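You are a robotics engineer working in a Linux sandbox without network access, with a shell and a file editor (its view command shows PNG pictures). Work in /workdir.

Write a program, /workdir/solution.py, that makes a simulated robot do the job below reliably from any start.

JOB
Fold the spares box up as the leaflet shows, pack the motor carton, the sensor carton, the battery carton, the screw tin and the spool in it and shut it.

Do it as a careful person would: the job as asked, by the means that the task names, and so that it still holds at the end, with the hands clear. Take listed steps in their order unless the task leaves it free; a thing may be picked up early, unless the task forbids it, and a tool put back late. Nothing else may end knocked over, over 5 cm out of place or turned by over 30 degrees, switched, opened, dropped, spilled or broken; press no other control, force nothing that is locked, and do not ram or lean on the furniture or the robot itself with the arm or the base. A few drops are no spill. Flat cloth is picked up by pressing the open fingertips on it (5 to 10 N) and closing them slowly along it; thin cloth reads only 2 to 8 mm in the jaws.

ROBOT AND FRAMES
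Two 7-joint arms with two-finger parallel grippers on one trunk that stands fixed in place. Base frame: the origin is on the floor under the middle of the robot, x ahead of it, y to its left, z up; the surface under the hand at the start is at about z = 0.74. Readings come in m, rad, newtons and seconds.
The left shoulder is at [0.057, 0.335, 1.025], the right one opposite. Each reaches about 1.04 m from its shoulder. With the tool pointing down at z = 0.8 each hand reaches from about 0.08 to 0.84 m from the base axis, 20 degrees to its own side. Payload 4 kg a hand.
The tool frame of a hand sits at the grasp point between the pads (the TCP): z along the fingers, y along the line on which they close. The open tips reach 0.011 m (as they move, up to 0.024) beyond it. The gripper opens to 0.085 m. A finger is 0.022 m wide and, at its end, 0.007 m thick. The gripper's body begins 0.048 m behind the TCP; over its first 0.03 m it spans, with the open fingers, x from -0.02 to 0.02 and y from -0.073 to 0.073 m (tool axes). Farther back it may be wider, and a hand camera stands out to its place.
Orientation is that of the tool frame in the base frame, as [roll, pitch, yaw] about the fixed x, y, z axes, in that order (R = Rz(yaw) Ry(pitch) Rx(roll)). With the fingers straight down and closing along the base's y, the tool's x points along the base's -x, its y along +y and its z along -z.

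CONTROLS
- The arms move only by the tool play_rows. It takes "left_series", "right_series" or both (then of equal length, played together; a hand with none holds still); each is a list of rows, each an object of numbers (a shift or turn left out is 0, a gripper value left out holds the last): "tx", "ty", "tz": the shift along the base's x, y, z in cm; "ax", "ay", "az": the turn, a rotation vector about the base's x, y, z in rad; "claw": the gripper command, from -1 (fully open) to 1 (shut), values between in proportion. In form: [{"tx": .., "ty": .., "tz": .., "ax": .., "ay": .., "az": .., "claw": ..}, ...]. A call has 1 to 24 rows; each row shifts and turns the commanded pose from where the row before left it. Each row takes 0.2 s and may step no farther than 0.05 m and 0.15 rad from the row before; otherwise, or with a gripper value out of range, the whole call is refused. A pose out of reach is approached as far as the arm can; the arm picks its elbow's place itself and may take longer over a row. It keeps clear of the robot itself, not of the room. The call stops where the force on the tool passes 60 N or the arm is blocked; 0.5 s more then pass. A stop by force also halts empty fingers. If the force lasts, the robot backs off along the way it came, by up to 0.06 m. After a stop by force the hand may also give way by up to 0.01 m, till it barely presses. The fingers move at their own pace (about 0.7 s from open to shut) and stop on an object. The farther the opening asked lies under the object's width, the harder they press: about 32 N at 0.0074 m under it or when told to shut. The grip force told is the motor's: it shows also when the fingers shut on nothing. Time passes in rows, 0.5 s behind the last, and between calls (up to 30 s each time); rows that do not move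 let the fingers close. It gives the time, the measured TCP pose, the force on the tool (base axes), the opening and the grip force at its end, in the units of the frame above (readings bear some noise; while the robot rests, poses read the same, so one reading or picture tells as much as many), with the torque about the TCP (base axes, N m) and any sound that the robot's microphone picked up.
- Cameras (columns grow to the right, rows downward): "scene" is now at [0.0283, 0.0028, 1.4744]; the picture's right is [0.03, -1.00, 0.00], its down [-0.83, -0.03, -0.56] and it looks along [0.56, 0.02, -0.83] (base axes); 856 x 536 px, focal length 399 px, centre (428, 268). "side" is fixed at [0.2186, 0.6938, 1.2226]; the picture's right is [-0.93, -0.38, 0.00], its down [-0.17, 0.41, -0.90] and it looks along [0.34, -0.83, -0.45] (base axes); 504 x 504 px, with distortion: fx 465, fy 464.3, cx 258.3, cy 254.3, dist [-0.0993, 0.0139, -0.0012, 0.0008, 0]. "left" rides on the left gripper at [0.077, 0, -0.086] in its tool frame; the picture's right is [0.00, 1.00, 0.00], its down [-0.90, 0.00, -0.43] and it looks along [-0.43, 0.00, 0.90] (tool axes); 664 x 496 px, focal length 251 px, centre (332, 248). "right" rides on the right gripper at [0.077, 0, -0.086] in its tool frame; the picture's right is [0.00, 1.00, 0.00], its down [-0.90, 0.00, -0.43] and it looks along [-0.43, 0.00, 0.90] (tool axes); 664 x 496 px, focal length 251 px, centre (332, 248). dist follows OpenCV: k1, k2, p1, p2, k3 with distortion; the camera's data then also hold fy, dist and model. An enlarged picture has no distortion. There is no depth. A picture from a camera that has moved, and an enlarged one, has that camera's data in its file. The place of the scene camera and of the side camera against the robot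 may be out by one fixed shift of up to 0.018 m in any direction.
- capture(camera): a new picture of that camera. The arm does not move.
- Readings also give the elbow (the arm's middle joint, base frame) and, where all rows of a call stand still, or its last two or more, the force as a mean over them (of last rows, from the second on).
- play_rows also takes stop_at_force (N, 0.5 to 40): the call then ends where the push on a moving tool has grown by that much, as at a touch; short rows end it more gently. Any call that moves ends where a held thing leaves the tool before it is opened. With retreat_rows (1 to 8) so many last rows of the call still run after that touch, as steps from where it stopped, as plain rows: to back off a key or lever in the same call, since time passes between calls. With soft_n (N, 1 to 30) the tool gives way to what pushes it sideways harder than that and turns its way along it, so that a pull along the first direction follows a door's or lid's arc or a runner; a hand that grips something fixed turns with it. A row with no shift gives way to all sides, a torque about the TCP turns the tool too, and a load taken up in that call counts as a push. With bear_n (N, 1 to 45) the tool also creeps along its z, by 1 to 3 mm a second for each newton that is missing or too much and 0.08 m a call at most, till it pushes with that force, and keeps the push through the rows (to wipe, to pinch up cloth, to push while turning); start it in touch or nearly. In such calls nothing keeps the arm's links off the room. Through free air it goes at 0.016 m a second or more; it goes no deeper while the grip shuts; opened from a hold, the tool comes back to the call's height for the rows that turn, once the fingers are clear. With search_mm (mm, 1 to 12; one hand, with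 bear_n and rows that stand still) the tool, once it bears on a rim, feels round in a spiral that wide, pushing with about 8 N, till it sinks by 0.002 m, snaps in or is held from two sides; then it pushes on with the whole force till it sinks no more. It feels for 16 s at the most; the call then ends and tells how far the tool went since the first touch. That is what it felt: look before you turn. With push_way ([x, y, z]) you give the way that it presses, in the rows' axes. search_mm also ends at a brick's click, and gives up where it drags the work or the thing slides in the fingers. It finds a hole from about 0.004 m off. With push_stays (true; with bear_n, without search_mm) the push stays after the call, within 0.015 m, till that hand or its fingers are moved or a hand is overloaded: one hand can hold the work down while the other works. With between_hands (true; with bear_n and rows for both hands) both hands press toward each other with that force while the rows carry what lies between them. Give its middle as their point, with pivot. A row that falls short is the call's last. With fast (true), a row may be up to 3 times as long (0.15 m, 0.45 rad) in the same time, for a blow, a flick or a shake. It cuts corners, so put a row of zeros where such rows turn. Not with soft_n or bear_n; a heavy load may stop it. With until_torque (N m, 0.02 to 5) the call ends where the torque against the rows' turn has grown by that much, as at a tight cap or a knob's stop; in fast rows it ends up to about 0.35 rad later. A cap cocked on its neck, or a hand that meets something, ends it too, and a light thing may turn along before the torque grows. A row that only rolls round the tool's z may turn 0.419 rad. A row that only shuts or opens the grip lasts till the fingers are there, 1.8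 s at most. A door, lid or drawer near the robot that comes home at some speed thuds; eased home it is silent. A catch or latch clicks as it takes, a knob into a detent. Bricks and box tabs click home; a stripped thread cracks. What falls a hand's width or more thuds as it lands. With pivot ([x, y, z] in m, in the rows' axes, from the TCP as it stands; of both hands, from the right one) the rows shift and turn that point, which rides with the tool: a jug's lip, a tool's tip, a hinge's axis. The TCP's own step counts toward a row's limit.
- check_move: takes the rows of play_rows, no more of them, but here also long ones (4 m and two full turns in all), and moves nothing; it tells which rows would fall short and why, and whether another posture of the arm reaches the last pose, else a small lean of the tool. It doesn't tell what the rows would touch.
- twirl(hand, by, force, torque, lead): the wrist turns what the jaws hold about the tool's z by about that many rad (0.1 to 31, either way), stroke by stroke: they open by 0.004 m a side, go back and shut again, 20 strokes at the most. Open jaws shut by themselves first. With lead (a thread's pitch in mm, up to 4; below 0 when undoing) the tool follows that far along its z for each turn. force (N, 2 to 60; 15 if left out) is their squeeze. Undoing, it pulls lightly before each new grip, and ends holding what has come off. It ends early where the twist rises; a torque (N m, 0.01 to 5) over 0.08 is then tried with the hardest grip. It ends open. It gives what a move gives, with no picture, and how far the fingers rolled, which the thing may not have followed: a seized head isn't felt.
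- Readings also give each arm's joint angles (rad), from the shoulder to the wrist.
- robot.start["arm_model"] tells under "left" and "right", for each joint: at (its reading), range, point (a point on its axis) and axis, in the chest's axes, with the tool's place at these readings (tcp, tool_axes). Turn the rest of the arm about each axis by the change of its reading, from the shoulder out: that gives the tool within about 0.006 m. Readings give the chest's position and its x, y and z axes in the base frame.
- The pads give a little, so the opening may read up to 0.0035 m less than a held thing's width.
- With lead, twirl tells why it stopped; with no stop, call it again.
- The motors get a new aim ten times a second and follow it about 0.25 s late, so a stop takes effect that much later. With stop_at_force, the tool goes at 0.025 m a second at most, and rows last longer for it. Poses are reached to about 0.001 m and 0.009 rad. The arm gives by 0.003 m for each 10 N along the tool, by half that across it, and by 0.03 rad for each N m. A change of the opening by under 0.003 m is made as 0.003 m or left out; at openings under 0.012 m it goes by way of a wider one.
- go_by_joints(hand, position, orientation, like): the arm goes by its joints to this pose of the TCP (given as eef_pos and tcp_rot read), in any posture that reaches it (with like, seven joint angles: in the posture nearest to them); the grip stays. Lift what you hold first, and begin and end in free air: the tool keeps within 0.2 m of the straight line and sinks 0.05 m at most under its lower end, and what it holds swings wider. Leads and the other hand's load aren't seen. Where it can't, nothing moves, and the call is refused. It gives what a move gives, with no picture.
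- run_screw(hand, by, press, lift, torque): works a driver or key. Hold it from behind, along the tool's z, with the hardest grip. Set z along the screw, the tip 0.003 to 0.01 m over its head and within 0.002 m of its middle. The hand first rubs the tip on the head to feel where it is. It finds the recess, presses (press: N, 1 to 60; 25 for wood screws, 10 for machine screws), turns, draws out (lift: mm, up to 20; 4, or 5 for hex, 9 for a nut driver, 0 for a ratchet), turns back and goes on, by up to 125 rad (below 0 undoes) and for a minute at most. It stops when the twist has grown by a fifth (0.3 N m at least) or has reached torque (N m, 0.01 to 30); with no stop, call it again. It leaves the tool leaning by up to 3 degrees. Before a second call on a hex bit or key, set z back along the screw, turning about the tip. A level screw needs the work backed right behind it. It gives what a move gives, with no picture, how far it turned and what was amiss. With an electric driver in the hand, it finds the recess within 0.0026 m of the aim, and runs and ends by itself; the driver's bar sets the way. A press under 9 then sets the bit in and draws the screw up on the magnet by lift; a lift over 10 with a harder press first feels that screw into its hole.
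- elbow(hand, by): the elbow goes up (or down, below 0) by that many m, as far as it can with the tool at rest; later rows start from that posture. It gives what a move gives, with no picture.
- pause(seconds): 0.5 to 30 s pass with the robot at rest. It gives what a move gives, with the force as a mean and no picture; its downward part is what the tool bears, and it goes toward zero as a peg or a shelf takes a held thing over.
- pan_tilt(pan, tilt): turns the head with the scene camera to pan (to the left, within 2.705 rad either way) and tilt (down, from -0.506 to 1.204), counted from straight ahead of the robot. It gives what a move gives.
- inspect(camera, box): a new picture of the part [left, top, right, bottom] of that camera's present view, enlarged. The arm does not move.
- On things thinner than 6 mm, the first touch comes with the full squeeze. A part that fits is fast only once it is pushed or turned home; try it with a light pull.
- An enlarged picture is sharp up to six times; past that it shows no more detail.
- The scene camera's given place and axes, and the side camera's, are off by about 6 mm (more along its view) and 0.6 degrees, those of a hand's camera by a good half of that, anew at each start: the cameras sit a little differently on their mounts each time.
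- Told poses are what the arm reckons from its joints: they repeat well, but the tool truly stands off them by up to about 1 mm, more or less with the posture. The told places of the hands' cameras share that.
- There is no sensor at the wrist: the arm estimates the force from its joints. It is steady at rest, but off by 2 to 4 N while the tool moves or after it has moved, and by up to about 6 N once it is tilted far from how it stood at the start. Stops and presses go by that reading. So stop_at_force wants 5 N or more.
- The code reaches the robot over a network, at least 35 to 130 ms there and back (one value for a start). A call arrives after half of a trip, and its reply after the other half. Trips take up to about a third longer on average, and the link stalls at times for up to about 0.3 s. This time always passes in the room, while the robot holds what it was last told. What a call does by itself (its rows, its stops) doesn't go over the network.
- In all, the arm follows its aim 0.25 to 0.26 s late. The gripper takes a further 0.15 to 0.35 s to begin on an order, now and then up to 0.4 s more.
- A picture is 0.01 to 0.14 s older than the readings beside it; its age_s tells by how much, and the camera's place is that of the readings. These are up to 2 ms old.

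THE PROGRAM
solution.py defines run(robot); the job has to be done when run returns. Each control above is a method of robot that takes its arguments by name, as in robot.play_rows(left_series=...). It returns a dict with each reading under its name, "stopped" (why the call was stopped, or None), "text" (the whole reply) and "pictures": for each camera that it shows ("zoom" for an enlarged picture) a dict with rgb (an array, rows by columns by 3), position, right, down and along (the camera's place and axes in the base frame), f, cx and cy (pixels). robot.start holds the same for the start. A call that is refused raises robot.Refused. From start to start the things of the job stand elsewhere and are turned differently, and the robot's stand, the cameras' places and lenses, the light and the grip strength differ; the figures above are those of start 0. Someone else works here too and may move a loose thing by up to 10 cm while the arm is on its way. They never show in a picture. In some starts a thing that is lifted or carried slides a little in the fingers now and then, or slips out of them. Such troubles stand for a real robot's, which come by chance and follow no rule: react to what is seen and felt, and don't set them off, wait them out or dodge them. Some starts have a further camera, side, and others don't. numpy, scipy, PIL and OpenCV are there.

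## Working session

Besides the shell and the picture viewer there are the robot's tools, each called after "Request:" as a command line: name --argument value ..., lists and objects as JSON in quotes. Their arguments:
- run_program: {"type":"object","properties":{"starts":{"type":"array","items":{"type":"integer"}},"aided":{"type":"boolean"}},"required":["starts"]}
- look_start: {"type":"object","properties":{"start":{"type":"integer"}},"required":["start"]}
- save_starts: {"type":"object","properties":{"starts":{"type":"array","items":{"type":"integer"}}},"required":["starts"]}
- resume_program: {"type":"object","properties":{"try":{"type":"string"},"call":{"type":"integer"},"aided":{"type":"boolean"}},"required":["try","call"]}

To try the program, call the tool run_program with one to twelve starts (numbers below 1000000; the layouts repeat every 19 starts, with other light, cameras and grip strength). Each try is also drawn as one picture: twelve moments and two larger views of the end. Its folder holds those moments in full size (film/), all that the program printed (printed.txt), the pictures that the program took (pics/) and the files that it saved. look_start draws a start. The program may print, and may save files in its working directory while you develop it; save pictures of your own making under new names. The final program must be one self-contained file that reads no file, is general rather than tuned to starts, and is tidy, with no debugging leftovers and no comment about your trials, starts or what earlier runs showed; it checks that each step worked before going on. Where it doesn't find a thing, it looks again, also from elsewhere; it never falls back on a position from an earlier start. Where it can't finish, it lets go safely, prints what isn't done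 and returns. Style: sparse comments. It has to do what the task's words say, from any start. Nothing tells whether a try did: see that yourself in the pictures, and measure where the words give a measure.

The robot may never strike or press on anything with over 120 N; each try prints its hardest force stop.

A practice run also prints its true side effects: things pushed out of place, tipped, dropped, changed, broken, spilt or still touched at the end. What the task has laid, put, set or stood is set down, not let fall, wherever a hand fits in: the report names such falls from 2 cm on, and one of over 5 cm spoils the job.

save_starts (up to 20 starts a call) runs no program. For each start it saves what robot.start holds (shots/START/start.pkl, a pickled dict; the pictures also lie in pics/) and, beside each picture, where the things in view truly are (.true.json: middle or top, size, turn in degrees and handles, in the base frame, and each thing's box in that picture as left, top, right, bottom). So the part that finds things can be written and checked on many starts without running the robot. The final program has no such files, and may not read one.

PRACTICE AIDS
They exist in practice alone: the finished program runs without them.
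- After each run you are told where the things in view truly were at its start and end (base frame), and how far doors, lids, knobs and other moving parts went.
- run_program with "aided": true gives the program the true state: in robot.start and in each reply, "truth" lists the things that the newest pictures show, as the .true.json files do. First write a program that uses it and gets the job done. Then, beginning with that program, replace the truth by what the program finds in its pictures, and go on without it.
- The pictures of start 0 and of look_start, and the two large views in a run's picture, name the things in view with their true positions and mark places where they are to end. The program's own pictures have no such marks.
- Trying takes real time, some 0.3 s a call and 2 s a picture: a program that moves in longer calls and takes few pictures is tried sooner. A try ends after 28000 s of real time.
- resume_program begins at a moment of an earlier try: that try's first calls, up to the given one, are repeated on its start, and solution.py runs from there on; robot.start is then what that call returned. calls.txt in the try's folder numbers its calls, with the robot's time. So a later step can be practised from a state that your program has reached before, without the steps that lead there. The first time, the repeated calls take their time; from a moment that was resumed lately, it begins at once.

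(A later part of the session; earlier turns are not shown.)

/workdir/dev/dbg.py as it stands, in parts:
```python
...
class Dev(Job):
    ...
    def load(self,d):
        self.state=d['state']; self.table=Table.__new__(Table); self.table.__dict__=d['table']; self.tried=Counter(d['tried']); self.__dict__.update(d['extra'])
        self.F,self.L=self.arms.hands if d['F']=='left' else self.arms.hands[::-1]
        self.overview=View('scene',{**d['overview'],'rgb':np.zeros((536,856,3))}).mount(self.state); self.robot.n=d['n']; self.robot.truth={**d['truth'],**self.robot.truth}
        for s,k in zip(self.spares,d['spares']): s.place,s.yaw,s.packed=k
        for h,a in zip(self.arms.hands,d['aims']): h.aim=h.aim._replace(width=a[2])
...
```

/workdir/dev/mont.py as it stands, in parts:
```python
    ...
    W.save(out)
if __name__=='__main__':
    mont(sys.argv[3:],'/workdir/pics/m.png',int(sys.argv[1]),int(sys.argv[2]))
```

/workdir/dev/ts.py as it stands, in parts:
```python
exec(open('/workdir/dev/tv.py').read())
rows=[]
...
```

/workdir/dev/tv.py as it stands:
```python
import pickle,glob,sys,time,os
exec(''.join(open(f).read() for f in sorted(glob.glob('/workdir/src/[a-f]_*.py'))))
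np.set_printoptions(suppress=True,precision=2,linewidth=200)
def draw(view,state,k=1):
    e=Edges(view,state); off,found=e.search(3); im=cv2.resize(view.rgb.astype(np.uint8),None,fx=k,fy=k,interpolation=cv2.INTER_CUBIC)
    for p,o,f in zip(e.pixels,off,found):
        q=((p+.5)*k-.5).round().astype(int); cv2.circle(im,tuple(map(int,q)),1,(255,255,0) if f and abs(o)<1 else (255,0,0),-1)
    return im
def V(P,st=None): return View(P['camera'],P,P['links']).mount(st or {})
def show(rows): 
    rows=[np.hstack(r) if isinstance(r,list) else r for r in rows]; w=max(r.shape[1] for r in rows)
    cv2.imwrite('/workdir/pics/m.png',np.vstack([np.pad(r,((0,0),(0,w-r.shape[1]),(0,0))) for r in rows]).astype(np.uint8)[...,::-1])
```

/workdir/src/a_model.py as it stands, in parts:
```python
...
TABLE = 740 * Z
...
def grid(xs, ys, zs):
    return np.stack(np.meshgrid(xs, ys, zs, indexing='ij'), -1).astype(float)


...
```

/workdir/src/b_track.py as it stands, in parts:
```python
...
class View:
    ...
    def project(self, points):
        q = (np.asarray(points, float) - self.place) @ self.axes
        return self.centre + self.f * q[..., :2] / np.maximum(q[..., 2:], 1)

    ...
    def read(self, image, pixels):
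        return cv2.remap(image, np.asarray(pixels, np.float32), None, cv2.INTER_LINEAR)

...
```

Request:
run_program --starts '[4,5,8,11,13,16]' --aided true

```text
start 4: the program ran to its end; ended at 249 s after 143 calls; force stops 0; side effects: kit battery was dropped, not set down; kit motor was dropped, not set down; kit sensor was dropped, not set down; kit wire was dropped, not set down; kit screws was dropped, not set down; motor carton was let fall 10 cm into its place; picture: runs/054_start4/film.png
truly, at the start (base frame, m): spares box middle [0.456, 0.058, 0.741], turned 157.0 degrees; motor carton middle [0.654, 0.188, 0.75], turned -143.0 degrees; spares box inside top [0.455, 0.057, 0.743], turned 157.0 degrees; sensor carton middle [0.571, 0.232, 0.749], turned -31.0 degrees; battery carton middle [0.647, 0.064, 0.748], turned 14.0 degrees; screw tin middle [0.593, -0.129, 0.748], turned 22.0 degrees; spool middle [0.565, -0.299, 0.749], turned 84.0 degrees; spares box left lid wing middle [0.476, -0.166, 0.741], turned to 0.0 degrees (shut 90.0, open 0.0); spares box left back ear middle [0.524, -0.079, 0.741], turned to 0.0 degrees (shut 90.0, open 0.0); spares box lid middle [0.38, -0.123, 0.741], turned to 0.0 degrees (shut 90.0, open 0.0); contact cleaner bottle middle [0.525, -0.408, 0.79], turned -90.0 degrees; spares box lid flap middle [0.345, -0.207, 0.741], turned to 0.0 degrees (shut 90.0, open 0.0); spares box inner wall middle [0.515, 0.201, 0.741], turned to 0.0 degrees (shut 90.0, open 0.0); spares box wall top middle [0.505, 0.176, 0.741], turned to 0.0 degrees (shut 90.0, open 0.0); spares box front wall middle [0.494, 0.151, 0.741], turned to -0.0 degrees (shut 90.0, open 0.0); glue remover bottle middle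 [0.465, -0.408, 0.777], turned -90.0 degrees
truly, at the end (base frame, m): spares box middle [0.456, 0.058, 0.742], turned 157.0 degrees; motor carton middle [0.669, 0.189, 0.75], turned -128.0 degrees; spares box inside top [0.455, 0.056, 0.743], turned 157.0 degrees; sensor carton middle [0.579, 0.242, 0.749], turned -99.0 degrees; battery carton middle [0.635, 0.069, 0.757], turned 64.0 degrees; screw tin middle [0.496, -0.169, 0.751], turned 1.0 degrees; spool middle [0.598, -0.296, 0.749], turned 65.0 degrees; alcohol bottle middle [0.403, -0.408, 0.786], turned -90.0 degrees; glue remover bottle middle [0.465, -0.408, 0.777], turned -90.0 degrees; flux bottle middle [0.342, -0.408, 0.772], turned -90.0 degrees; contact cleaner bottle middle [0.525, -0.408, 0.79], turned -90.0 degrees; lens fluid bottle middle [0.285, -0.408, 0.781], turned -90.0 degrees; main controller module middle [0.525, 0.497, 0.746], turned -90.0 degrees; cleaning caddy middle [0.37, -0.6, 0.754], turned -90.0 degrees; motor driver module middle [0.587, 0.51, 0.75], turned -90.0 degrees; spares box lid flap middle [0.345, -0.207, 0.742], turned to 0.0 degrees (shut 90.0, open 0.0)
truly, parts that move: spares box left lid wing turns from 90 (shut) to 0 (open) degrees: 0 at the start, 0 to 0 on the way, -0 at the end; spares box left back ear turns from 90 (shut) to 0 (open) degrees: 0 at the start, 0 to 0 on the way, 0 at the end; spares box lid turns from 90 (shut) to 0 (open) degrees: 0 at the start, 0 to 0 on the way, 0 at the end; spares box lid flap turns from 90 (shut) to 0 (open) degrees: 0 at the start, 0 to 0 on the way, 0 at the end; spares box inner wall turns from 90 (shut) to 0 (open) degrees: 0 at the start, 0 to 0 on the way, -0 at the end; spares box wall top turns from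 90 (shut) to 0 (open) degrees: 0 at the start, 0 to 0 on the way, -0 at the end; spares box front wall turns from 90 (shut) to 0 (open) degrees: -0 at the start, -0 to -0 on the way, 0 at the end; spares box right side turns from 90 (shut) to 0 (open) degrees: 0 at the start, 0 to 0 on the way, 0 at the end
  !! 59 ['heard: thud']
motor carton 95 [652.  188.5   0. ] [0.669, 0.189, 0.75] [0.062, 0.028, 0.02] 0 True
  !! 77 ['left hand out of reach, approached as far as the arm can: row 8 (row 8: joint 4 at its end (1 is at the shoulder); short by 0.013 m and 0.122 rad)']
left hand out of reach, approached as far as the arm can: row 8 (row 8: joint 4 at its end (1 is at the shoulder); short by 0.013 m and 0.122 rad)
sensor carton 80 [569.1 231.9   0. ] [0.579, 0.242, 0.749] [0.052, 0.03, 0.018] 0 True
battery carton 65 [645.7  65.3   0. ] [0.635, 0.069, 0.757] [0.056, 0.034, 0.017] 90 True
  !! 114 ['heard: thud']
screw tin 80 [ 593.4 -127.8    0. ] [0.496, -0.169, 0.751] [0.038, 0.038, 0.017] 0 True
  !! 131 ['right hand out of reach, approached as far as the arm can: row 7 (row 7: joint 4 at its end (1 is at the shoulder); short by 0.003 m and 0.035 rad)']
right hand out of reach, approached as far as the arm can: row 7 (row 7: joint 4 at its end (1 is at the shoulder); short by 0.003 m and 0.035 rad)
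  !! 132 ['heard: thud']
spool 65 [ 566.7 -297.1    0. ] [0.598, -0.296, 0.749] [0.042, 0.042, 0.018] 0 True

start 5: the program ran to its end; ended at 106 s after 62 calls; force stops 0; side effects: kit motor was dropped, not set down; motor carton was let fall 12 cm into its place; picture: runs/054_start5/film.png
truly, at the start (base frame, m): spares box middle [0.385, 0.132, 0.741], turned -171.0 degrees; motor carton middle [0.58, 0.267, 0.75], turned 94.0 degrees; spares box inside top [0.385, 0.13, 0.743], turned -171.0 degrees; sensor carton middle [0.632, 0.085, 0.749], turned 19.0 degrees; battery carton middle [0.603, -0.121, 0.748], turned -153.0 degrees; screw tin middle [0.608, -0.055, 0.748], turned -101.0 degrees; spool middle [0.622, 0.011, 0.749], turned 171.0 degrees; spares box left front ear middle [0.483, 0.251, 0.741], turned to -0.0 degrees (shut 90.0, open 0.0); spares box left side middle [0.499, 0.15, 0.741], turned to 0.0 degrees (shut 90.0, open 0.0); spares box front wall middle [0.369, 0.231, 0.741], turned to -0.0 degrees (shut 90.0, open 0.0); spares box wall top middle [0.364, 0.258, 0.741], turned to -0.0 degrees (shut 90.0, open 0.0); spares box inner wall middle [0.36, 0.285, 0.741], turned to 0.0 degrees (shut 90.0, open 0.0); alcohol bottle middle [0.403, -0.308, 0.786], turned -90.0 degrees; spares box lid flap middle [0.431, -0.152, 0.741], turned to 0.0 degrees (shut 90.0, open 0.0); spares box left back ear middle [0.515, 0.051, 0.741], turned to 0.0 degrees (shut 90.0, open 0.0); glue remover bottle middle [0.465, -0.308, 0.777], turned -90.0 degrees
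truly, at the end (base frame, m): spares box middle [0.385, 0.131, 0.741], turned -171.0 degrees; motor carton middle [0.382, 0.158, 0.753], turned 67.0 degrees; spares box inside top [0.385, 0.13, 0.743], turned -171.0 degrees; sensor carton middle [0.632, 0.085, 0.749], turned 19.0 degrees; battery carton middle [0.603, -0.121, 0.748], turned -153.0 degrees; screw tin middle [0.608, -0.055, 0.748], turned -101.0 degrees; spool middle [0.622, 0.011, 0.749], turned 171.0 degrees; spares box front wall middle [0.369, 0.231, 0.742], turned to 0.1 degrees (shut 90.0, open 0.0); spares box wall top middle [0.364, 0.258, 0.742], turned to 0.0 degrees (shut 90.0, open 0.0); spares box right side middle [0.27, 0.113, 0.742], turned to 0.0 degrees (shut 90.0, open 0.0); spares box inner wall middle [0.36, 0.285, 0.742], turned to 0.0 degrees (shut 90.0, open 0.0); spares box right front ear middle [0.254, 0.214, 0.742], turned to 0.2 degrees (shut 90.0, open 0.0); spares box left side middle [0.499, 0.15, 0.742], turned to 0.0 degrees (shut 90.0, open 0.0); spares box back wall middle [0.401, 0.032, 0.742], turned to 0.0 degrees (shut 90.0, open 0.0); spares box left front ear middle [0.482, 0.251, 0.742], turned to 0.1 degrees (shut 90.0, open 0.0); spares box right back ear middle [0.287, 0.014, 0.742], turned to 0.1 degrees (shut 90.0, open 0.0)
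truly, parts that move: spares box left front ear turns from 90 (shut) to 0 (open) degrees: -0 at the start, -0 to 0.1 on the way, 0.1 at the end; spares box left side turns from 90 (shut) to 0 (open) degrees: 0 at the start, 0 to 0 on the way, 0 at the end; spares box front wall turns from 90 (shut) to 0 (open) degrees: -0 at the start, -0 to 0.1 on the way, 0.1 at the end; spares box wall top turns from 90 (shut) to 0 (open) degrees: -0 at the start, -0 to -0 on the way, 0 at the end; spares box inner wall turns from 90 (shut) to 0 (open) degrees: 0 at the start, 0 to 0 on the way, 0 at the end; spares box lid flap turns from 90 (shut) to 0 (open) degrees: 0 at the start, 0 to 0 on the way, 0 at the end; spares box left back ear turns from 90 (shut) to 0 (open) degrees: 0 at the start, 0 to 0 on the way, 0 at the end; spares box right side turns from 90 (shut) to 0 (open) degrees: 0 at the start, 0 to 0 on the way, 0 at the end
  !! 59 ['left hand out of reach, approached as far as the arm can: row 4 (row 4: joint 4 at its end (1 is at the shoulder); short by 0.001 m and 0.052 rad)']
left hand out of reach, approached as far as the arm can: row 4 (row 4: joint 4 at its end (1 is at the shoulder); short by 0.001 m and 0.052 rad)
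  !! 60 ['heard: thud']
  !! 62 ['left hand out of reach, approached as far as the arm can: row 1 (row 1: joint 4 at its end (1 is at the shoulder); short by 0.015 m and 0.14 rad)']
FAILED left hand out of reach, approached as far as the arm can: row 1 (row 1: joint 4 at its end (1 is at the shoulder); short by 0.015 m and 0.14 rad)

start 8: the program ran to its end; ended at 266 s after 143 calls; force stops 0; side effects: kit motor was dropped, not set down; kit sensor was dropped, not set down; kit battery was dropped, not set down; motor carton was let fall 10 cm into its place; sensor carton was let fall 9 cm into its place; battery carton was let fall 8 cm into its place; picture: runs/054_start8/film.png
truly, at the start (base frame, m): spares box middle [0.449, -0.02, 0.741], turned -175.0 degrees; motor carton middle [0.63, 0.137, 0.75], turned 104.0 degrees; spares box inside top [0.449, -0.021, 0.743], turned -175.0 degrees; sensor carton middle [0.701, 0.12, 0.749], turned 98.0 degrees; battery carton middle [0.721, 0.0, 0.748], turned -137.0 degrees; screw tin middle [0.724, -0.151, 0.748], turned 96.0 degrees; spool middle [0.65, -0.246, 0.749], turned -31.0 degrees; spares box lid middle [0.465, -0.215, 0.741], turned to 0.0 degrees (shut 90.0, open 0.0); spares box left lid wing middle [0.57, -0.21, 0.741], turned to 0.0 degrees (shut 90.0, open 0.0); spares box back wall middle [0.457, -0.12, 0.741], turned to -0.0 degrees (shut 90.0, open 0.0); spares box left back ear middle [0.572, -0.11, 0.741], turned to 0.0 degrees (shut 90.0, open 0.0); spares box lid flap middle [0.473, -0.306, 0.741], turned to 0.0 degrees (shut 90.0, open 0.0); spares box right lid wing middle [0.36, -0.227, 0.741], turned to 0.0 degrees (shut 90.0, open 0.0); contact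 cleaner bottle middle [0.575, -0.408, 0.79], turned -90.0 degrees; spares box inner wall middle [0.437, 0.135, 0.741], turned to 0.0 degrees (shut 90.0, open 0.0); glue remover bottle middle [0.515, -0.408, 0.777], turned -90.0 degrees
truly, at the end (base frame, m): spares box middle [0.449, -0.02, 0.741], turned -175.0 degrees; motor carton middle [0.452, 0.01, 0.753], turned 50.0 degrees; spares box inside top [0.449, -0.022, 0.743], turned -175.0 degrees; sensor carton middle [0.707, 0.104, 0.749], turned 84.0 degrees; battery carton middle [0.699, 0.022, 0.748], turned -99.0 degrees; screw tin middle [0.787, -0.158, 0.759], turned 13.0 degrees; spool middle [0.648, -0.201, 0.749], turned -32.0 degrees; alcohol bottle middle [0.453, -0.408, 0.786], turned -90.0 degrees; flux bottle middle [0.392, -0.408, 0.772], turned -90.0 degrees; lens fluid bottle middle [0.335, -0.408, 0.781], turned -90.0 degrees; glue remover bottle middle [0.515, -0.408, 0.777], turned -90.0 degrees; contact cleaner bottle middle [0.575, -0.408, 0.79], turned -90.0 degrees; spares box lid flap middle [0.473, -0.306, 0.741], turned to 0.0 degrees (shut 90.0, open 0.0); cleaning caddy middle [0.42, -0.6, 0.754], turned -90.0 degrees; main controller module middle [0.575, 0.497, 0.746], turned -90.0 degrees; spares box right lid wing middle [0.361, -0.227, 0.742], turned to 0.0 degrees (shut 90.0, open 0.0)
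truly, parts that move: spares box lid turns from 90 (shut) to 0 (open) degrees: 0 at the start, 0 to 0 on the way, 0 at the end; spares box left lid wing turns from 90 (shut) to 0 (open) degrees: 0 at the start, 0 to 0 on the way, -0 at the end; spares box back wall turns from 90 (shut) to 0 (open) degrees: -0 at the start, -0 to -0 on the way, -0 at the end; spares box left back ear turns from 90 (shut) to 0 (open) degrees: 0 at the start, 0 to 0 on the way, 0 at the end; spares box lid flap turns from 90 (shut) to 0 (open) degrees: 0 at the start, 0 to 0 on the way, 0 at the end; spares box right lid wing turns from 90 (shut) to 0 (open) degrees: 0 at the start, 0 to 0 on the way, 0 at the end; spares box inner wall turns from 90 (shut) to 0 (open) degrees: 0 at the start, 0 to 0 on the way, 0 at the end; spares box right side turns from 90 (shut) to 0 (open) degrees: 0 at the start, 0 to 0 on the way, 0 at the end
  !! 59 ['left hand out of reach, approached as far as the arm can: row 7 (row 7: joint 4 at its end (1 is at the shoulder); short by 0.005 m and 0.052 rad)']
left hand out of reach, approached as far as the arm can: row 7 (row 7: joint 4 at its end (1 is at the shoulder); short by 0.005 m and 0.052 rad)
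  !! 60 ['heard: thud']
motor carton 95 [447.3  10.    0. ] [0.452, 0.01, 0.753] [0.062, 0.028, 0.02] 0 True
  !! 78 ['heard: thud']
sensor carton 65 [700.3 119.6   0. ] [0.707, 0.104, 0.749] [0.052, 0.03, 0.018] 0 True
  !! 96 ['heard: thud']
battery carton 95 [719.9   0.1   0. ] [0.699, 0.022, 0.748] [0.056, 0.034, 0.017] 180 True
  !! 113 ['right hand out of reach, approached as far as the arm can: row 7 (row 7: joint 4 at its end (1 is at the shoulder); short by 0.008 m and 0.07 rad)']
right hand out of reach, approached as far as the arm can: row 7 (row 7: joint 4 at its end (1 is at the shoulder); short by 0.008 m and 0.07 rad)
screw tin 80 [449.8 -19.9   0. ] [0.787, -0.158, 0.759] [0.038, 0.038, 0.017] 90 True
spool 65 [ 651.1 -245.7    0. ] [0.648, -0.201, 0.749] [0.042, 0.042, 0.018] 0 True

start 11: the program ran to its end; ended at 253 s after 143 calls; force stops 0; side effects: kit battery was dropped, not set down; kit wire was dropped, not set down; kit screws was dropped, not set down; sensor carton was let fall 3 cm into its place; battery carton was let fall 5 cm into its place; screw tin was let fall 10 cm into its place; picture: runs/054_start11/film.png
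truly, at the start (base frame, m): spares box middle [0.446, -0.009, 0.741], turned 172.0 degrees; motor carton middle [0.658, 0.243, 0.75], turned -3.0 degrees; spares box inside top [0.445, -0.011, 0.743], turned 172.0 degrees; sensor carton middle [0.623, 0.163, 0.749], turned -125.0 degrees; battery carton middle [0.655, 0.059, 0.748], turned -53.0 degrees; screw tin middle [0.656, -0.207, 0.748], turned -53.0 degrees; spool middle [0.638, -0.111, 0.749], turned -71.0 degrees; contact cleaner bottle middle [0.575, -0.358, 0.79], turned -90.0 degrees; glue remover bottle middle [0.515, -0.358, 0.777], turned -90.0 degrees; alcohol bottle middle [0.453, -0.358, 0.786], turned -90.0 degrees; spares box left lid wing middle [0.523, -0.221, 0.741], turned to 0.0 degrees (shut 90.0, open 0.0); flux bottle middle [0.392, -0.358, 0.772], turned -90.0 degrees; spares box lid flap middle [0.406, -0.294, 0.741], turned to 0.0 degrees (shut 90.0, open 0.0); spares box left back ear middle [0.546, -0.124, 0.741], turned to 0.0 degrees (shut 90.0, open 0.0); spares box lid middle [0.419, -0.204, 0.741], turned to 0.0 degrees (shut 90.0, open 0.0); lens fluid bottle middle [0.335, -0.358, 0.781], turned -90.0 degrees
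truly, at the end (base frame, m): spares box middle [0.445, -0.009, 0.742], turned 172.0 degrees; motor carton middle [0.655, 0.243, 0.75], turned 56.0 degrees; spares box inside top [0.444, -0.011, 0.743], turned 172.0 degrees; sensor carton middle [0.411, -0.179, 0.758], turned -146.0 degrees; battery carton middle [0.648, 0.071, 0.757], turned -113.0 degrees; screw tin middle [0.484, -0.246, 0.752], turned -74.0 degrees; spool middle [0.594, -0.132, 0.749], turned -61.0 degrees; alcohol bottle middle [0.453, -0.358, 0.786], turned -90.0 degrees; flux bottle middle [0.392, -0.358, 0.772], turned -90.0 degrees; lens fluid bottle middle [0.335, -0.358, 0.781], turned -90.0 degrees; glue remover bottle middle [0.515, -0.358, 0.777], turned -90.0 degrees; cleaning caddy middle [0.42, -0.55, 0.754], turned -90.0 degrees; contact cleaner bottle middle [0.575, -0.358, 0.79], turned -90.0 degrees; spares box lid flap middle [0.405, -0.294, 0.742], turned to 0.0 degrees (shut 90.0, open 0.0); main controller module middle [0.575, 0.547, 0.746], turned -90.0 degrees; spares box lid middle [0.417, -0.204, 0.741], turned to 0.0 degrees (shut 90.0, open 0.0)
truly, parts that move: spares box left lid wing turns from 90 (shut) to 0 (open) degrees: 0 at the start, 0 to 0.2 on the way, 0.2 at the end; spares box lid flap turns from 90 (shut) to 0 (open) degrees: 0 at the start, 0 to 0 on the way, 0 at the end; spares box left back ear turns from 90 (shut) to 0 (open) degrees: 0 at the start, 0 to 0 on the way, 0 at the end; spares box lid turns from 90 (shut) to 0 (open) degrees: 0 at the start, 0 to 0 on the way, 0 at the end; spares box right side turns from 90 (shut) to 0 (open) degrees: 0 at the start, 0 to 0 on the way, 0 at the end; spares box right front ear turns from 90 (shut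) to 0 (open) degrees: -0 at the start, -0 to -0 on the way, -0 at the end; spares box right back ear turns from 90 (shut) to 0 (open) degrees: 0 at the start, 0 to 0 on the way, 0 at the end; spares box front wall turns from 90 (shut) to 0 (open) degrees: -0 at the start, -0 to -0 on the way, 0 at the end
  !! 57 ['heard: thud', 'stopped in row 13 (left hand): the held thing left the tool; the commanded pose is now the measured one']
motor carton 80 [658.2 240.9   0. ] [0.655, 0.243, 0.75] [0.062, 0.028, 0.02] 0 True
sensor carton 65 [ 420.2 -187.2    0. ] [0.411, -0.179, 0.758] [0.052, 0.03, 0.018] 90 True
battery carton 65 [654.5  57.8   0. ] [0.648, 0.071, 0.757] [0.056, 0.034, 0.017] 90 True
  !! 114 ['heard: thud']
screw tin 80 [ 654.9 -207.8    0. ] [0.484, -0.246, 0.752] [0.038, 0.038, 0.017] 180 True
spool 65 [ 637.  -111.2    0. ] [0.594, -0.132, 0.749] [0.042, 0.042, 0.018] 180 True

start 13: the program ran to its end; ended at 258 s after 143 calls; force stops 0; side effects: kit motor was dropped, not set down; kit sensor was dropped, not set down; kit screws was dropped, not set down; kit wire was dropped, not set down; motor carton was let fall 10 cm into its place; sensor carton was let fall 8 cm into its place; picture: runs/054_start13/film.png
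truly, at the start (base frame, m): spares box middle [0.404, -0.073, 0.741], turned -157.0 degrees; motor carton middle [0.694, 0.018, 0.75], turned -76.0 degrees; spares box inside top [0.405, -0.075, 0.743], turned -157.0 degrees; sensor carton middle [0.618, 0.074, 0.749], turned -79.0 degrees; battery carton middle [0.6, -0.004, 0.748], turned -96.0 degrees; screw tin middle [0.681, -0.063, 0.748], turned 169.0 degrees; spool middle [0.692, -0.207, 0.749], turned 87.0 degrees; spares box lid middle [0.48, -0.254, 0.741], turned to 0.0 degrees (shut 90.0, open 0.0); spares box back wall middle [0.443, -0.166, 0.741], turned to -0.0 degrees (shut 90.0, open 0.0); spares box lid flap middle [0.516, -0.338, 0.741], turned to 0.0 degrees (shut 90.0, open 0.0); spares box left lid wing middle [0.579, -0.216, 0.741], turned to 0.0 degrees (shut 90.0, open 0.0); spares box right lid wing middle [0.385, -0.298, 0.741], turned to 0.0 degrees (shut 90.0, open 0.0); spares box left back ear middle [0.55, -0.121, 0.741], turned to 0.0 degrees (shut 90.0, open 0.0); spares box right back ear middle [0.337, -0.21, 0.741], turned to 0.0 degrees (shut 90.0, open 0.0); contact cleaner bottle middle [0.525, -0.458, 0.79], turned -90.0 degrees; glue remover bottle middle [0.465, -0.458, 0.777], turned -90.0 degrees
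truly, at the end (base frame, m): spares box middle [0.406, -0.071, 0.741], turned -157.0 degrees; motor carton middle [0.401, -0.049, 0.753], turned -140.0 degrees; spares box inside top [0.407, -0.073, 0.743], turned -157.0 degrees; sensor carton middle [0.603, 0.081, 0.755], turned -117.0 degrees; battery carton middle [0.587, -0.012, 0.757], turned -59.0 degrees; screw tin middle [0.726, -0.036, 0.748], turned -99.0 degrees; spool middle [0.628, -0.218, 0.749], turned 138.0 degrees; alcohol bottle middle [0.403, -0.458, 0.786], turned -90.0 degrees; glue remover bottle middle [0.465, -0.458, 0.777], turned -90.0 degrees; flux bottle middle [0.342, -0.458, 0.772], turned -90.0 degrees; contact cleaner bottle middle [0.525, -0.458, 0.79], turned -90.0 degrees; lens fluid bottle middle [0.285, -0.458, 0.781], turned -90.0 degrees; main controller module middle [0.525, 0.447, 0.746], turned -90.0 degrees; spares box right lid wing middle [0.386, -0.296, 0.742], turned to 0.2 degrees (shut 90.0, open 0.0); spares box lid flap middle [0.517, -0.336, 0.742], turned to -0.0 degrees (shut 90.0, open 0.0); motor driver module middle [0.587, 0.46, 0.75], turned -90.0 degrees
truly, parts that move: spares box lid turns from 90 (shut) to 0 (open) degrees: 0 at the start, 0 to 0.1 on the way, -0 at the end; spares box back wall turns from 90 (shut) to 0 (open) degrees: -0 at the start, -0 to -0 on the way, 0 at the end; spares box lid flap turns from 90 (shut) to 0 (open) degrees: 0 at the start, 0 to 0 on the way, -0 at the end; spares box left lid wing turns from 90 (shut) to 0 (open) degrees: 0 at the start, 0 to 0 on the way, -0 at the end; spares box right lid wing turns from 90 (shut) to 0 (open) degrees: 0 at the start, 0 to 0.2 on the way, 0.2 at the end; spares box left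 back ear turns from 90 (shut) to 0 (open) degrees: 0 at the start, 0 to 0 on the way, 0 at the end; spares box right back ear turns from 90 (shut) to 0 (open) degrees: 0 at the start, 0 to 0 on the way, 0 at the end; spares box front wall turns from 90 (shut) to 0 (open) degrees: -0 at the start, -0 to -0 on the way, 0 at the end
  !! 59 ['left hand out of reach, approached as far as the arm can: row 7 (row 7: joint 4 at its end (1 is at the shoulder); short by 0.004 m and 0.07 rad)']
left hand out of reach, approached as far as the arm can: row 7 (row 7: joint 4 at its end (1 is at the shoulder); short by 0.004 m and 0.07 rad)
  !! 60 ['heard: thud']
motor carton 80 [392.7 -45.4   0. ] [0.4, -0.051, 0.753] [0.062, 0.028, 0.02] 0 True
  !! 78 ['heard: thud']
sensor carton 65 [617.3  73.3   0. ] [0.603, 0.081, 0.755] [0.052, 0.03, 0.018] 90 True
battery carton 65 [599.5  -4.3   0. ] [0.587, -0.012, 0.757] [0.056, 0.034, 0.017] 90 True
 spot 108 screw tin scene 0.70 [680.1 -63.7   0. ] 0 err [-0.9 -0.7] 0
  !! 113 ['the right forearm leant on something, up to 54 N', 'stopped in row 12 (right hand): the arm was blocked (forearm on something outside); the commanded pose is now the measured one']
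stopped in row 12 (right hand): the arm was blocked (forearm on something outside); the commanded pose is now the measured one
  !! 114 ['the right forearm leant on something, up to 11 N']
  !! 115 ['the right forearm leant on something, up to 6 N']
  !! 116 ['the right forearm leant on something, up to 6 N']
screw tin 95 [680.1 -63.7   0. ] [0.726, -0.036, 0.748] [0.038, 0.038, 0.017] 0 True
spool 65 [ 691.1 -206.3    0. ] [0.628, -0.218, 0.749] [0.042, 0.042, 0.018] 180 True

start 16: the program ran to its end; ended at 247 s after 143 calls; force stops 0; side effects: kit motor was dropped, not set down; kit battery was dropped, not set down; kit sensor was dropped, not set down; kit screws was dropped, not set down; motor carton was let fall 11 cm into its place; sensor carton was let fall 12 cm into its place; picture: runs/054_start16/film.png
truly, at the start (base frame, m): spares box middle [0.372, -0.038, 0.741], turned -168.0 degrees; motor carton middle [0.607, 0.109, 0.75], turned 59.0 degrees; spares box inside top [0.372, -0.04, 0.743], turned -168.0 degrees; sensor carton middle [0.537, 0.199, 0.749], turned -84.0 degrees; battery carton middle [0.602, 0.015, 0.748], turned -16.0 degrees; screw tin middle [0.656, -0.287, 0.748], turned 70.0 degrees; spool middle [0.611, -0.13, 0.749], turned 148.0 degrees; spares box left lid wing middle [0.517, -0.21, 0.741], turned to 0.0 degrees (shut 90.0, open 0.0); spares box left back ear middle [0.506, -0.111, 0.741], turned to 0.0 degrees (shut 90.0, open 0.0); spares box left front ear middle [0.463, 0.087, 0.741], turned to -0.0 degrees (shut 90.0, open 0.0); spares box lid middle [0.414, -0.23, 0.741], turned to 0.0 degrees (shut 90.0, open 0.0); spares box back wall middle [0.394, -0.137, 0.741], turned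 to -0.0 degrees (shut 90.0, open 0.0); spares box lid flap middle [0.433, -0.319, 0.741], turned to 0.0 degrees (shut 90.0, open 0.0); contact cleaner bottle middle [0.525, -0.408, 0.79], turned -90.0 degrees; spares box left side middle [0.485, -0.013, 0.741], turned to 0.0 degrees (shut 90.0, open 0.0); glue remover bottle middle [0.465, -0.408, 0.777], turned -90.0 degrees
truly, at the end (base frame, m): spares box middle [0.372, -0.038, 0.742], turned -168.0 degrees; motor carton middle [0.37, -0.013, 0.753], turned 42.0 degrees; spares box inside top [0.372, -0.04, 0.743], turned -168.0 degrees; sensor carton middle [0.55, 0.195, 0.749], turned -105.0 degrees; battery carton middle [0.59, 0.019, 0.757], turned 58.0 degrees; screw tin middle [0.584, -0.295, 0.748], turned -177.0 degrees; spool middle [0.595, -0.128, 0.761], turned 109.0 degrees; alcohol bottle middle [0.403, -0.408, 0.786], turned -90.0 degrees; glue remover bottle middle [0.465, -0.408, 0.777], turned -90.0 degrees; flux bottle middle [0.342, -0.408, 0.772], turned -90.0 degrees; contact cleaner bottle middle [0.525, -0.408, 0.79], turned -90.0 degrees; lens fluid bottle middle [0.285, -0.408, 0.781], turned -90.0 degrees; spares box lid flap middle [0.433, -0.319, 0.741], turned to 0.0 degrees (shut 90.0, open 0.0); main controller module middle [0.525, 0.497, 0.746], turned -90.0 degrees; cleaning caddy middle [0.37, -0.6, 0.754], turned -90.0 degrees; spares box right lid wing middle [0.312, -0.255, 0.742], turned to 0.0 degrees (shut 90.0, open 0.0)
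truly, parts that move: spares box left lid wing turns from 90 (shut) to 0 (open) degrees: 0 at the start, 0 to 0 on the way, 0 at the end; spares box left back ear turns from 90 (shut) to 0 (open) degrees: 0 at the start, 0 to 0 on the way, -0 at the end; spares box left front ear turns from 90 (shut) to 0 (open) degrees: -0 at the start, -0 to -0 on the way, 0 at the end; spares box lid turns from 90 (shut) to 0 (open) degrees: 0 at the start, 0 to 0 on the way, -0 at the end; spares box back wall turns from 90 (shut) to 0 (open) degrees: -0 at the start, -0 to -0 on the way, 0 at the end; spares box lid flap turns from 90 (shut) to 0 (open) degrees: 0 at the start, 0 to 0 on the way, 0 at the end; spares box left side turns from 90 (shut) to 0 (open) degrees: 0 at the start, 0 to 0 on the way, 0 at the end; spares box right lid wing turns from 90 (shut) to 0 (open) degrees: 0 at the start, 0 to 0 on the way, 0 at the end
  !! 58 ['left hand out of reach, approached as far as the arm can: row 6 (row 6: joint 4 at its end (1 is at the shoulder); short by 0.001 m and 0.07 rad)']
left hand out of reach, approached as far as the arm can: row 6 (row 6: joint 4 at its end (1 is at the shoulder); short by 0.001 m and 0.07 rad)
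  !! 59 ['heard: thud']
motor carton 95 [366.1  -8.5   0. ] [0.37, -0.013, 0.753] [0.062, 0.028, 0.02] 0 True
  !! 77 ['left hand out of reach, approached as far as the arm can: row 7 (row 7: joint 4 at its end (1 is at the shoulder); short by 0.004 m and 0.052 rad)']
left hand out of reach, approached as far as the arm can: row 7 (row 7: joint 4 at its end (1 is at the shoulder); short by 0.004 m and 0.052 rad)
  !! 78 ['heard: thud']
sensor carton 95 [537.7 197.5   0. ] [0.55, 0.195, 0.749] [0.052, 0.03, 0.018] 0 True
battery carton 65 [602.4  13.9   0. ] [0.59, 0.019, 0.757] [0.056, 0.034, 0.017] 90 True
screw tin 80 [ 655.2 -287.1    0. ] [0.584, -0.295, 0.748] [0.038, 0.038, 0.017] 180 True
spool 65 [ 611.4 -131.3    0. ] [0.595, -0.128, 0.761] [0.042, 0.042, 0.018] 90 True
```

```bash
cd /workdir
cat > dev/td.py <<'E'
exec(open('/workdir/dev/tv.py').read())
def data():
    for f in sorted(glob.glob('/workdir/runs/054_start*/data.pkl')):
        P=pickle.load(open(f,'rb'))
        for d in P['D']:
            name='screw tin' if d['kind']=='up' else d['kind']; t=d['truth'][name]
            yield f.split('/')[-2][9:],name,t,V(d['view'],P['state']),P['state']
def patch(v,t,half=45):
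    c=np.array(t['centre'])*1000-TABLE; c[2]=t['foot_top_z'][1]*1000-740; st=np.arange(-half,half,.5)
    return v.read(v.rgb,v.project(grid(st,st,0)[:,:,0]+c))
if __name__=='__main__':
    ims=[]
    for s,name,t,v,_ in data():
        if t['tilt'] or name=='screw tin':
            im=patch(v,t).astype(np.uint8).copy(); cv2.putText(im,f"{s} {v.camera[0]} {t['tilt']}",(2,12),0,.45,(255,0,0)); ims.append(im)
    n=10; ims+=[ims[0]*0]*(-len(ims)%n); show([ims[i:i+n] for i in range(0,len(ims),n)])
E
python3 dev/td.py
```

```text
(no output)
```

View /workdir/pics/m.png

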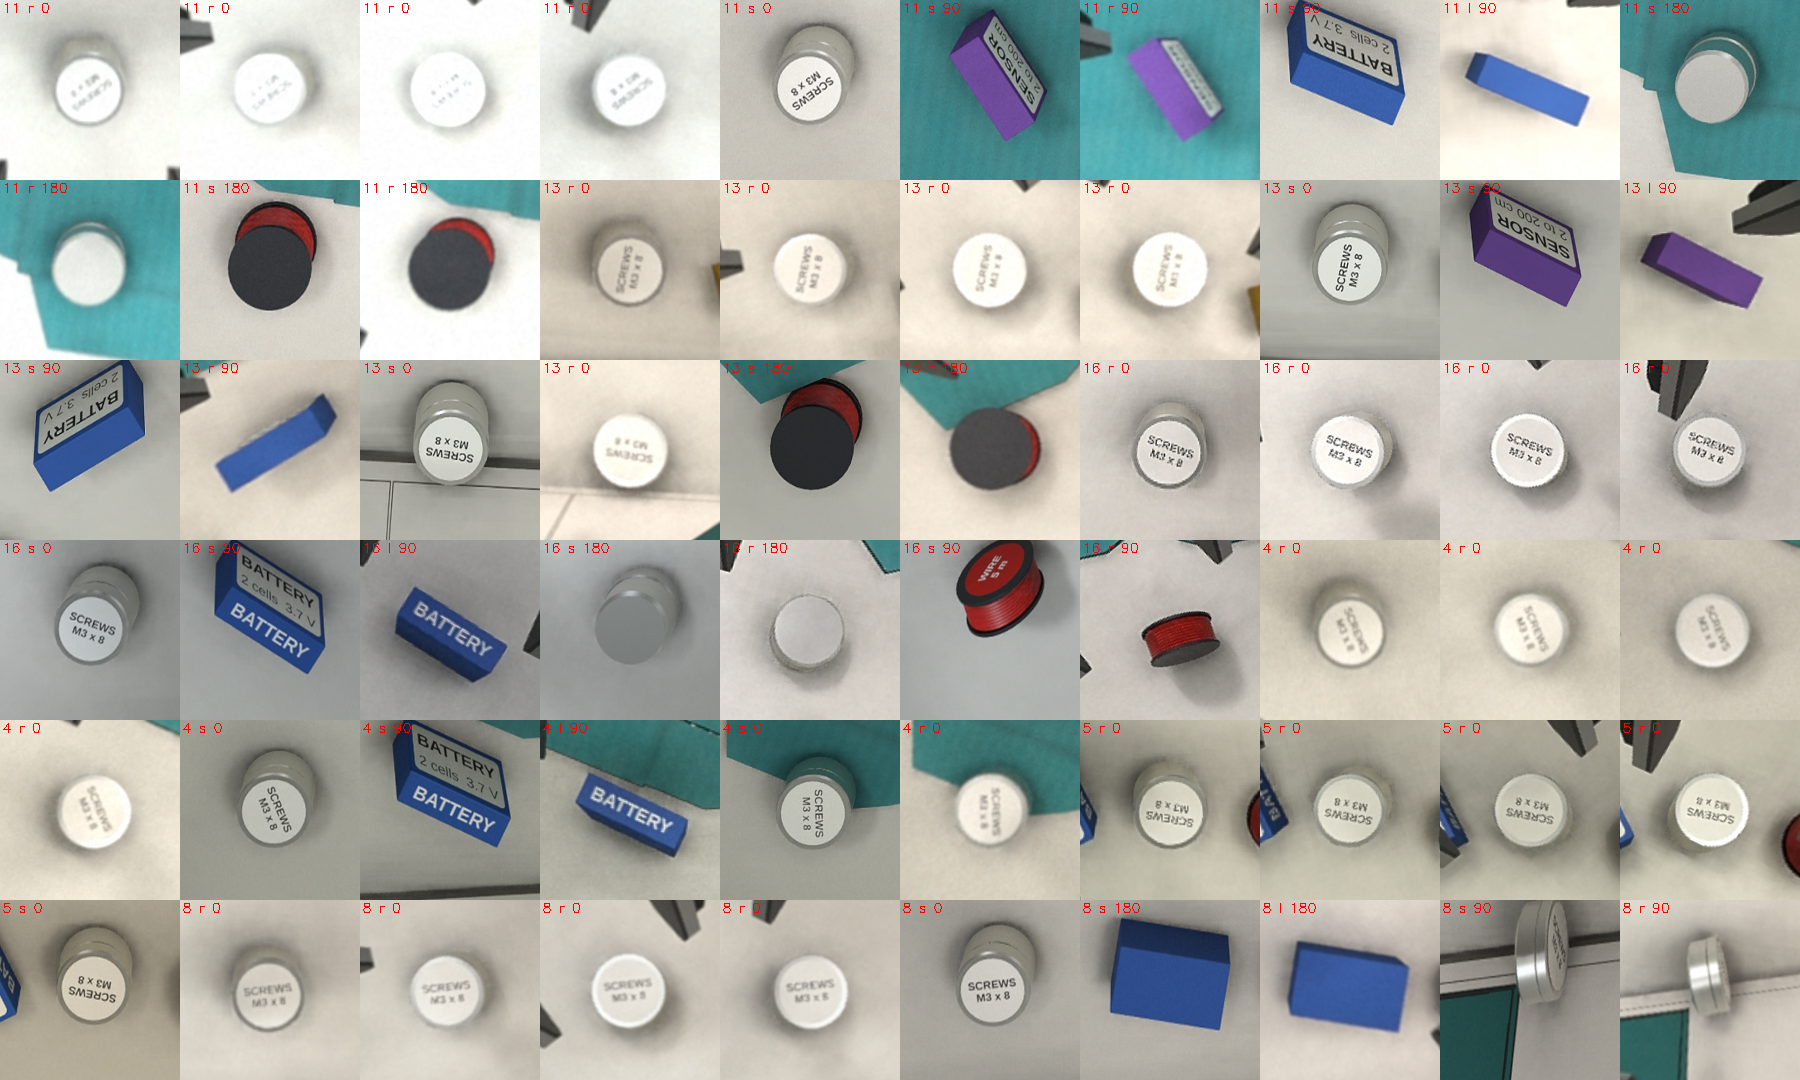

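```bash
cd /workdir && ls -d runs/037_* | tr '\n' ' '; python3 - <<'E'
import pickle
for f in('runs/037_start5/data.pkl','runs/036_start3/data.pkl'):
    P=pickle.load(open('/workdir/'+f,'rb'))
    def d(x,k=0):
        if isinstance(x,dict): return {a:d(b,k+1) for a,b in list(x.items())[:12]} if k<2 else list(x)[:14]
        if isinstance(x,(list,tuple)): return [len(x),d(x[0],k+1)] if len(x) else []
        return type(x).__name__
    print(d(P))
E
tail -25 runs/037_start5/solution.py; ls dev
```

```text
runs/037_start0 runs/037_start1 runs/037_start2 runs/037_start3 runs/037_start4 runs/037_start5 runs/037_start6 runs/037_start7 runs/037_start8 runs/037_start9 {'truth': {'spares box': ['name', 'centre', 'size', 'yaw', 'tilt', 'foot_top_z'], 'motor carton': ['name', 'centre', 'size', 'yaw', 'tilt', 'foot_top_z'], 'spares box inside': ['name', 'top', 'size', 'yaw'], 'sensor carton': ['name', 'centre', 'size', 'yaw', 'tilt', 'foot_top_z'], 'battery carton': ['name', 'centre', 'size', 'yaw', 'tilt', 'foot_top_z'], 'screw tin': ['name', 'centre', 'size', 'yaw', 'tilt', 'foot_top_z'], 'spool': ['name', 'centre', 'size', 'yaw', 'tilt', 'foot_top_z'], 'spares box left front ear': ['name', 'centre', 'handles', 'moves', 'axis', 'pivot', 'now', 'shut_open'], 'spares box left side': ['name', 'centre', 'moves', 'axis', 'pivot', 'now', 'shut_open'], 'spares box front wall': ['name', 'centre', 'moves', 'axis', 'pivot', 'now', 'shut_open'], 'spares box wall top': ['name', 'centre', 'moves', 'axis', 'pivot', 'now', 'shut_open'], 'spares box inner wall': ['name', 'centre', 'handles', 'moves', 'axis', 'pivot', 'now', 'shut_open']}, 'state': {'front': 'float', 'top': 'float', 'inner': 'float', 'back': 'float', 'lid': 'float', 'flap': 'float', 'side+': 'float', 'front ear+': 'float', 'back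 ear+': 'float', 'wing+': 'float', 'side-': 'float', 'front ear-': 'float'}, 'views': [7, ['camera', 'links', 'rgb', 'position', 'right', 'down', 'along', 'f', 'cx', 'cy']], 'tiles': [3, ['camera', 'links', 'rgb', 'position', 'right', 'down', 'along', 'f', 'cx', 'cy']], 'overview': {'camera': 'str', 'links': [12, [3, 'ndarray']], 'rgb': 'ndarray', 'position': 'ndarray', 'right': 'ndarray', 'down': 'ndarray', 'along': 'ndarray', 'f': 'float', 'cx': 'float64', 'cy': 'float64'}}
{'views': [14, ['position', 'right', 'down', 'along', 'f', 'cx', 'cy', 'age_s', 'rgb', 'name', 'last']], 'truth': {'spares box': ['name', 'centre', 'size', 'yaw', 'tilt', 'foot_top_z'], 'motor carton': ['name', 'centre', 'size', 'yaw', 'tilt', 'foot_top_z'], 'spares box inside': ['name', 'top', 'size', 'yaw'], 'sensor carton': ['name', 'centre', 'size', 'yaw', 'tilt', 'foot_top_z'], 'battery carton': ['name', 'centre', 'size', 'yaw', 'tilt', 'foot_top_z'], 'screw tin': ['name', 'centre', 'size', 'yaw', 'tilt', 'foot_top_z'], 'spool': ['name', 'centre', 'size', 'yaw', 'tilt', 'foot_top_z'], 'alcohol bottle': ['name', 'centre', 'size', 'yaw', 'tilt', 'foot_top_z'], 'spares box right lid wing': ['name', 'centre', 'handles', 'moves', 'axis', 'pivot', 'now', 'shut_open'], 'flux bottle': ['name', 'centre', 'size', 'yaw', 'tilt', 'foot_top_z'], 'lens fluid bottle': ['name', 'centre', 'size', 'yaw', 'tilt', 'foot_top_z'], 'spares box lid flap': ['name', 'centre', 'handles', 'moves', 'axis', 'pivot', 'now', 'shut_open']}, 'model': {'left': ['at', 'range', 'point', 'axis', 'slides', 'tcp', 'tool_axes'], 'right': ['at', 'range', 'point', 'axis', 'slides', 'tcp', 'tool_axes']}, 'truth2': {'spares box': ['name', 'centre', 'size', 'yaw', 'tilt', 'foot_top_z'], 'motor carton': ['name', 'centre', 'size', 'yaw', 'tilt',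 'foot_top_z'], 'spares box inside': ['name', 'top', 'size', 'yaw'], 'sensor carton': ['name', 'centre', 'size', 'yaw', 'tilt', 'foot_top_z'], 'battery carton': ['name', 'centre', 'size', 'yaw', 'tilt', 'foot_top_z'], 'screw tin': ['name', 'centre', 'size', 'yaw', 'tilt', 'foot_top_z'], 'spool': ['name', 'centre', 'size', 'yaw', 'tilt', 'foot_top_z'], 'alcohol bottle': ['name', 'centre', 'size', 'yaw', 'tilt', 'foot_top_z'], 'spares box right lid wing': ['name', 'centre', 'handles', 'moves', 'axis', 'pivot', 'now', 'shut_open'], 'flux bottle': ['name', 'centre', 'size', 'yaw', 'tilt', 'foot_top_z'], 'lens fluid bottle': ['name', 'centre', 'size', 'yaw', 'tilt', 'foot_top_z'], 'spares box lid flap': ['name', 'centre', 'handles', 'moves', 'axis', 'pivot', 'now', 'shut_open']}}
        self.arms.wait(.5)
        self.overview = self.capture('scene')
        self.state = find_blank(self.overview)
        self.F, self.L = self.arms.hands[::-1] if box_frame(self.state)[0][1, 1] > 0 else self.arms.hands
        views = [self.zoom(self.world(grid([-160, 160], [-200, 330], 0)))]
        for hand, spots in ((self.F, ((-40, -70, 170), (30, 20, 140), (-10, -30, 190))),
                            (self.L, ((-40, 170, 170), (30, 70, 140), (-10, 120, 190)))):
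            for spot, swing in zip(spots, (0, 135, 270)):
                hand.travel(hand.pose(self.world(spot), -Z, swing, OPEN))
                self.arms.wait(.5)
                views.append(self.capture(hand.name))
            self.park(hand, swing=0)
        self.state = calibrate(views, self.state)
        self.views = views


import pickle,time
def run(robot):
    J=Job(robot); t=time.time(); J.survey(); T={t['name']:t for t in robot.start['truth']}
    T.update({t['name']:t for t in robot.capture(camera='scene')['truth']}); b=T['spares box']
    print(b['centre'],b['yaw'],[round(J.state[k],1) for k in POSE],[round(agreement([v],J.state),2) for v in J.views])
    tiles=[J.zoom(grid([470,850],[y-170,y+170],0)) for y in(-260,0,260)]
    def pack(v): return dict(camera=v.camera,links=v.links,rgb=v.rgb.astype(np.uint8),position=(v.told_place+TABLE)/1000,right=v.told_axes[:,0],down=v.told_axes[:,1],along=v.told_axes[:,2],f=v.f,cx=v.centre[0]+.5,cy=v.centre[1]+.5)
    pickle.dump(dict(truth=T,state=J.state,views=[pack(v) for v in J.views],tiles=[pack(v) for v in tiles],overview=pack(J.overview)),open('data.pkl','wb'))
    print(time.time()-t,[h.reading('elbow') for h in J.arms.hands])
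dbg.py
e1.py
e10.py
e11.py
e12.py
e13.py
e14.py
e15.py
e16.py
e17.py
e18.py
e19.py
e2.py
e20.py
e21.py
e22.py
e23.py
e24.py
e25.py
e26.py
e27.py
e3.py
e4.py
e5.py
e6.py
e7.py
e8.py
e9.py
lib0.py
lib1.py
lib2.py
m1.py
maps.py
mont.py
t1.py
t2.py
t3.py
t4.py
t5.py
t6.py
td.py
ts.py
tt.py
tv.py
x_drop.py
```

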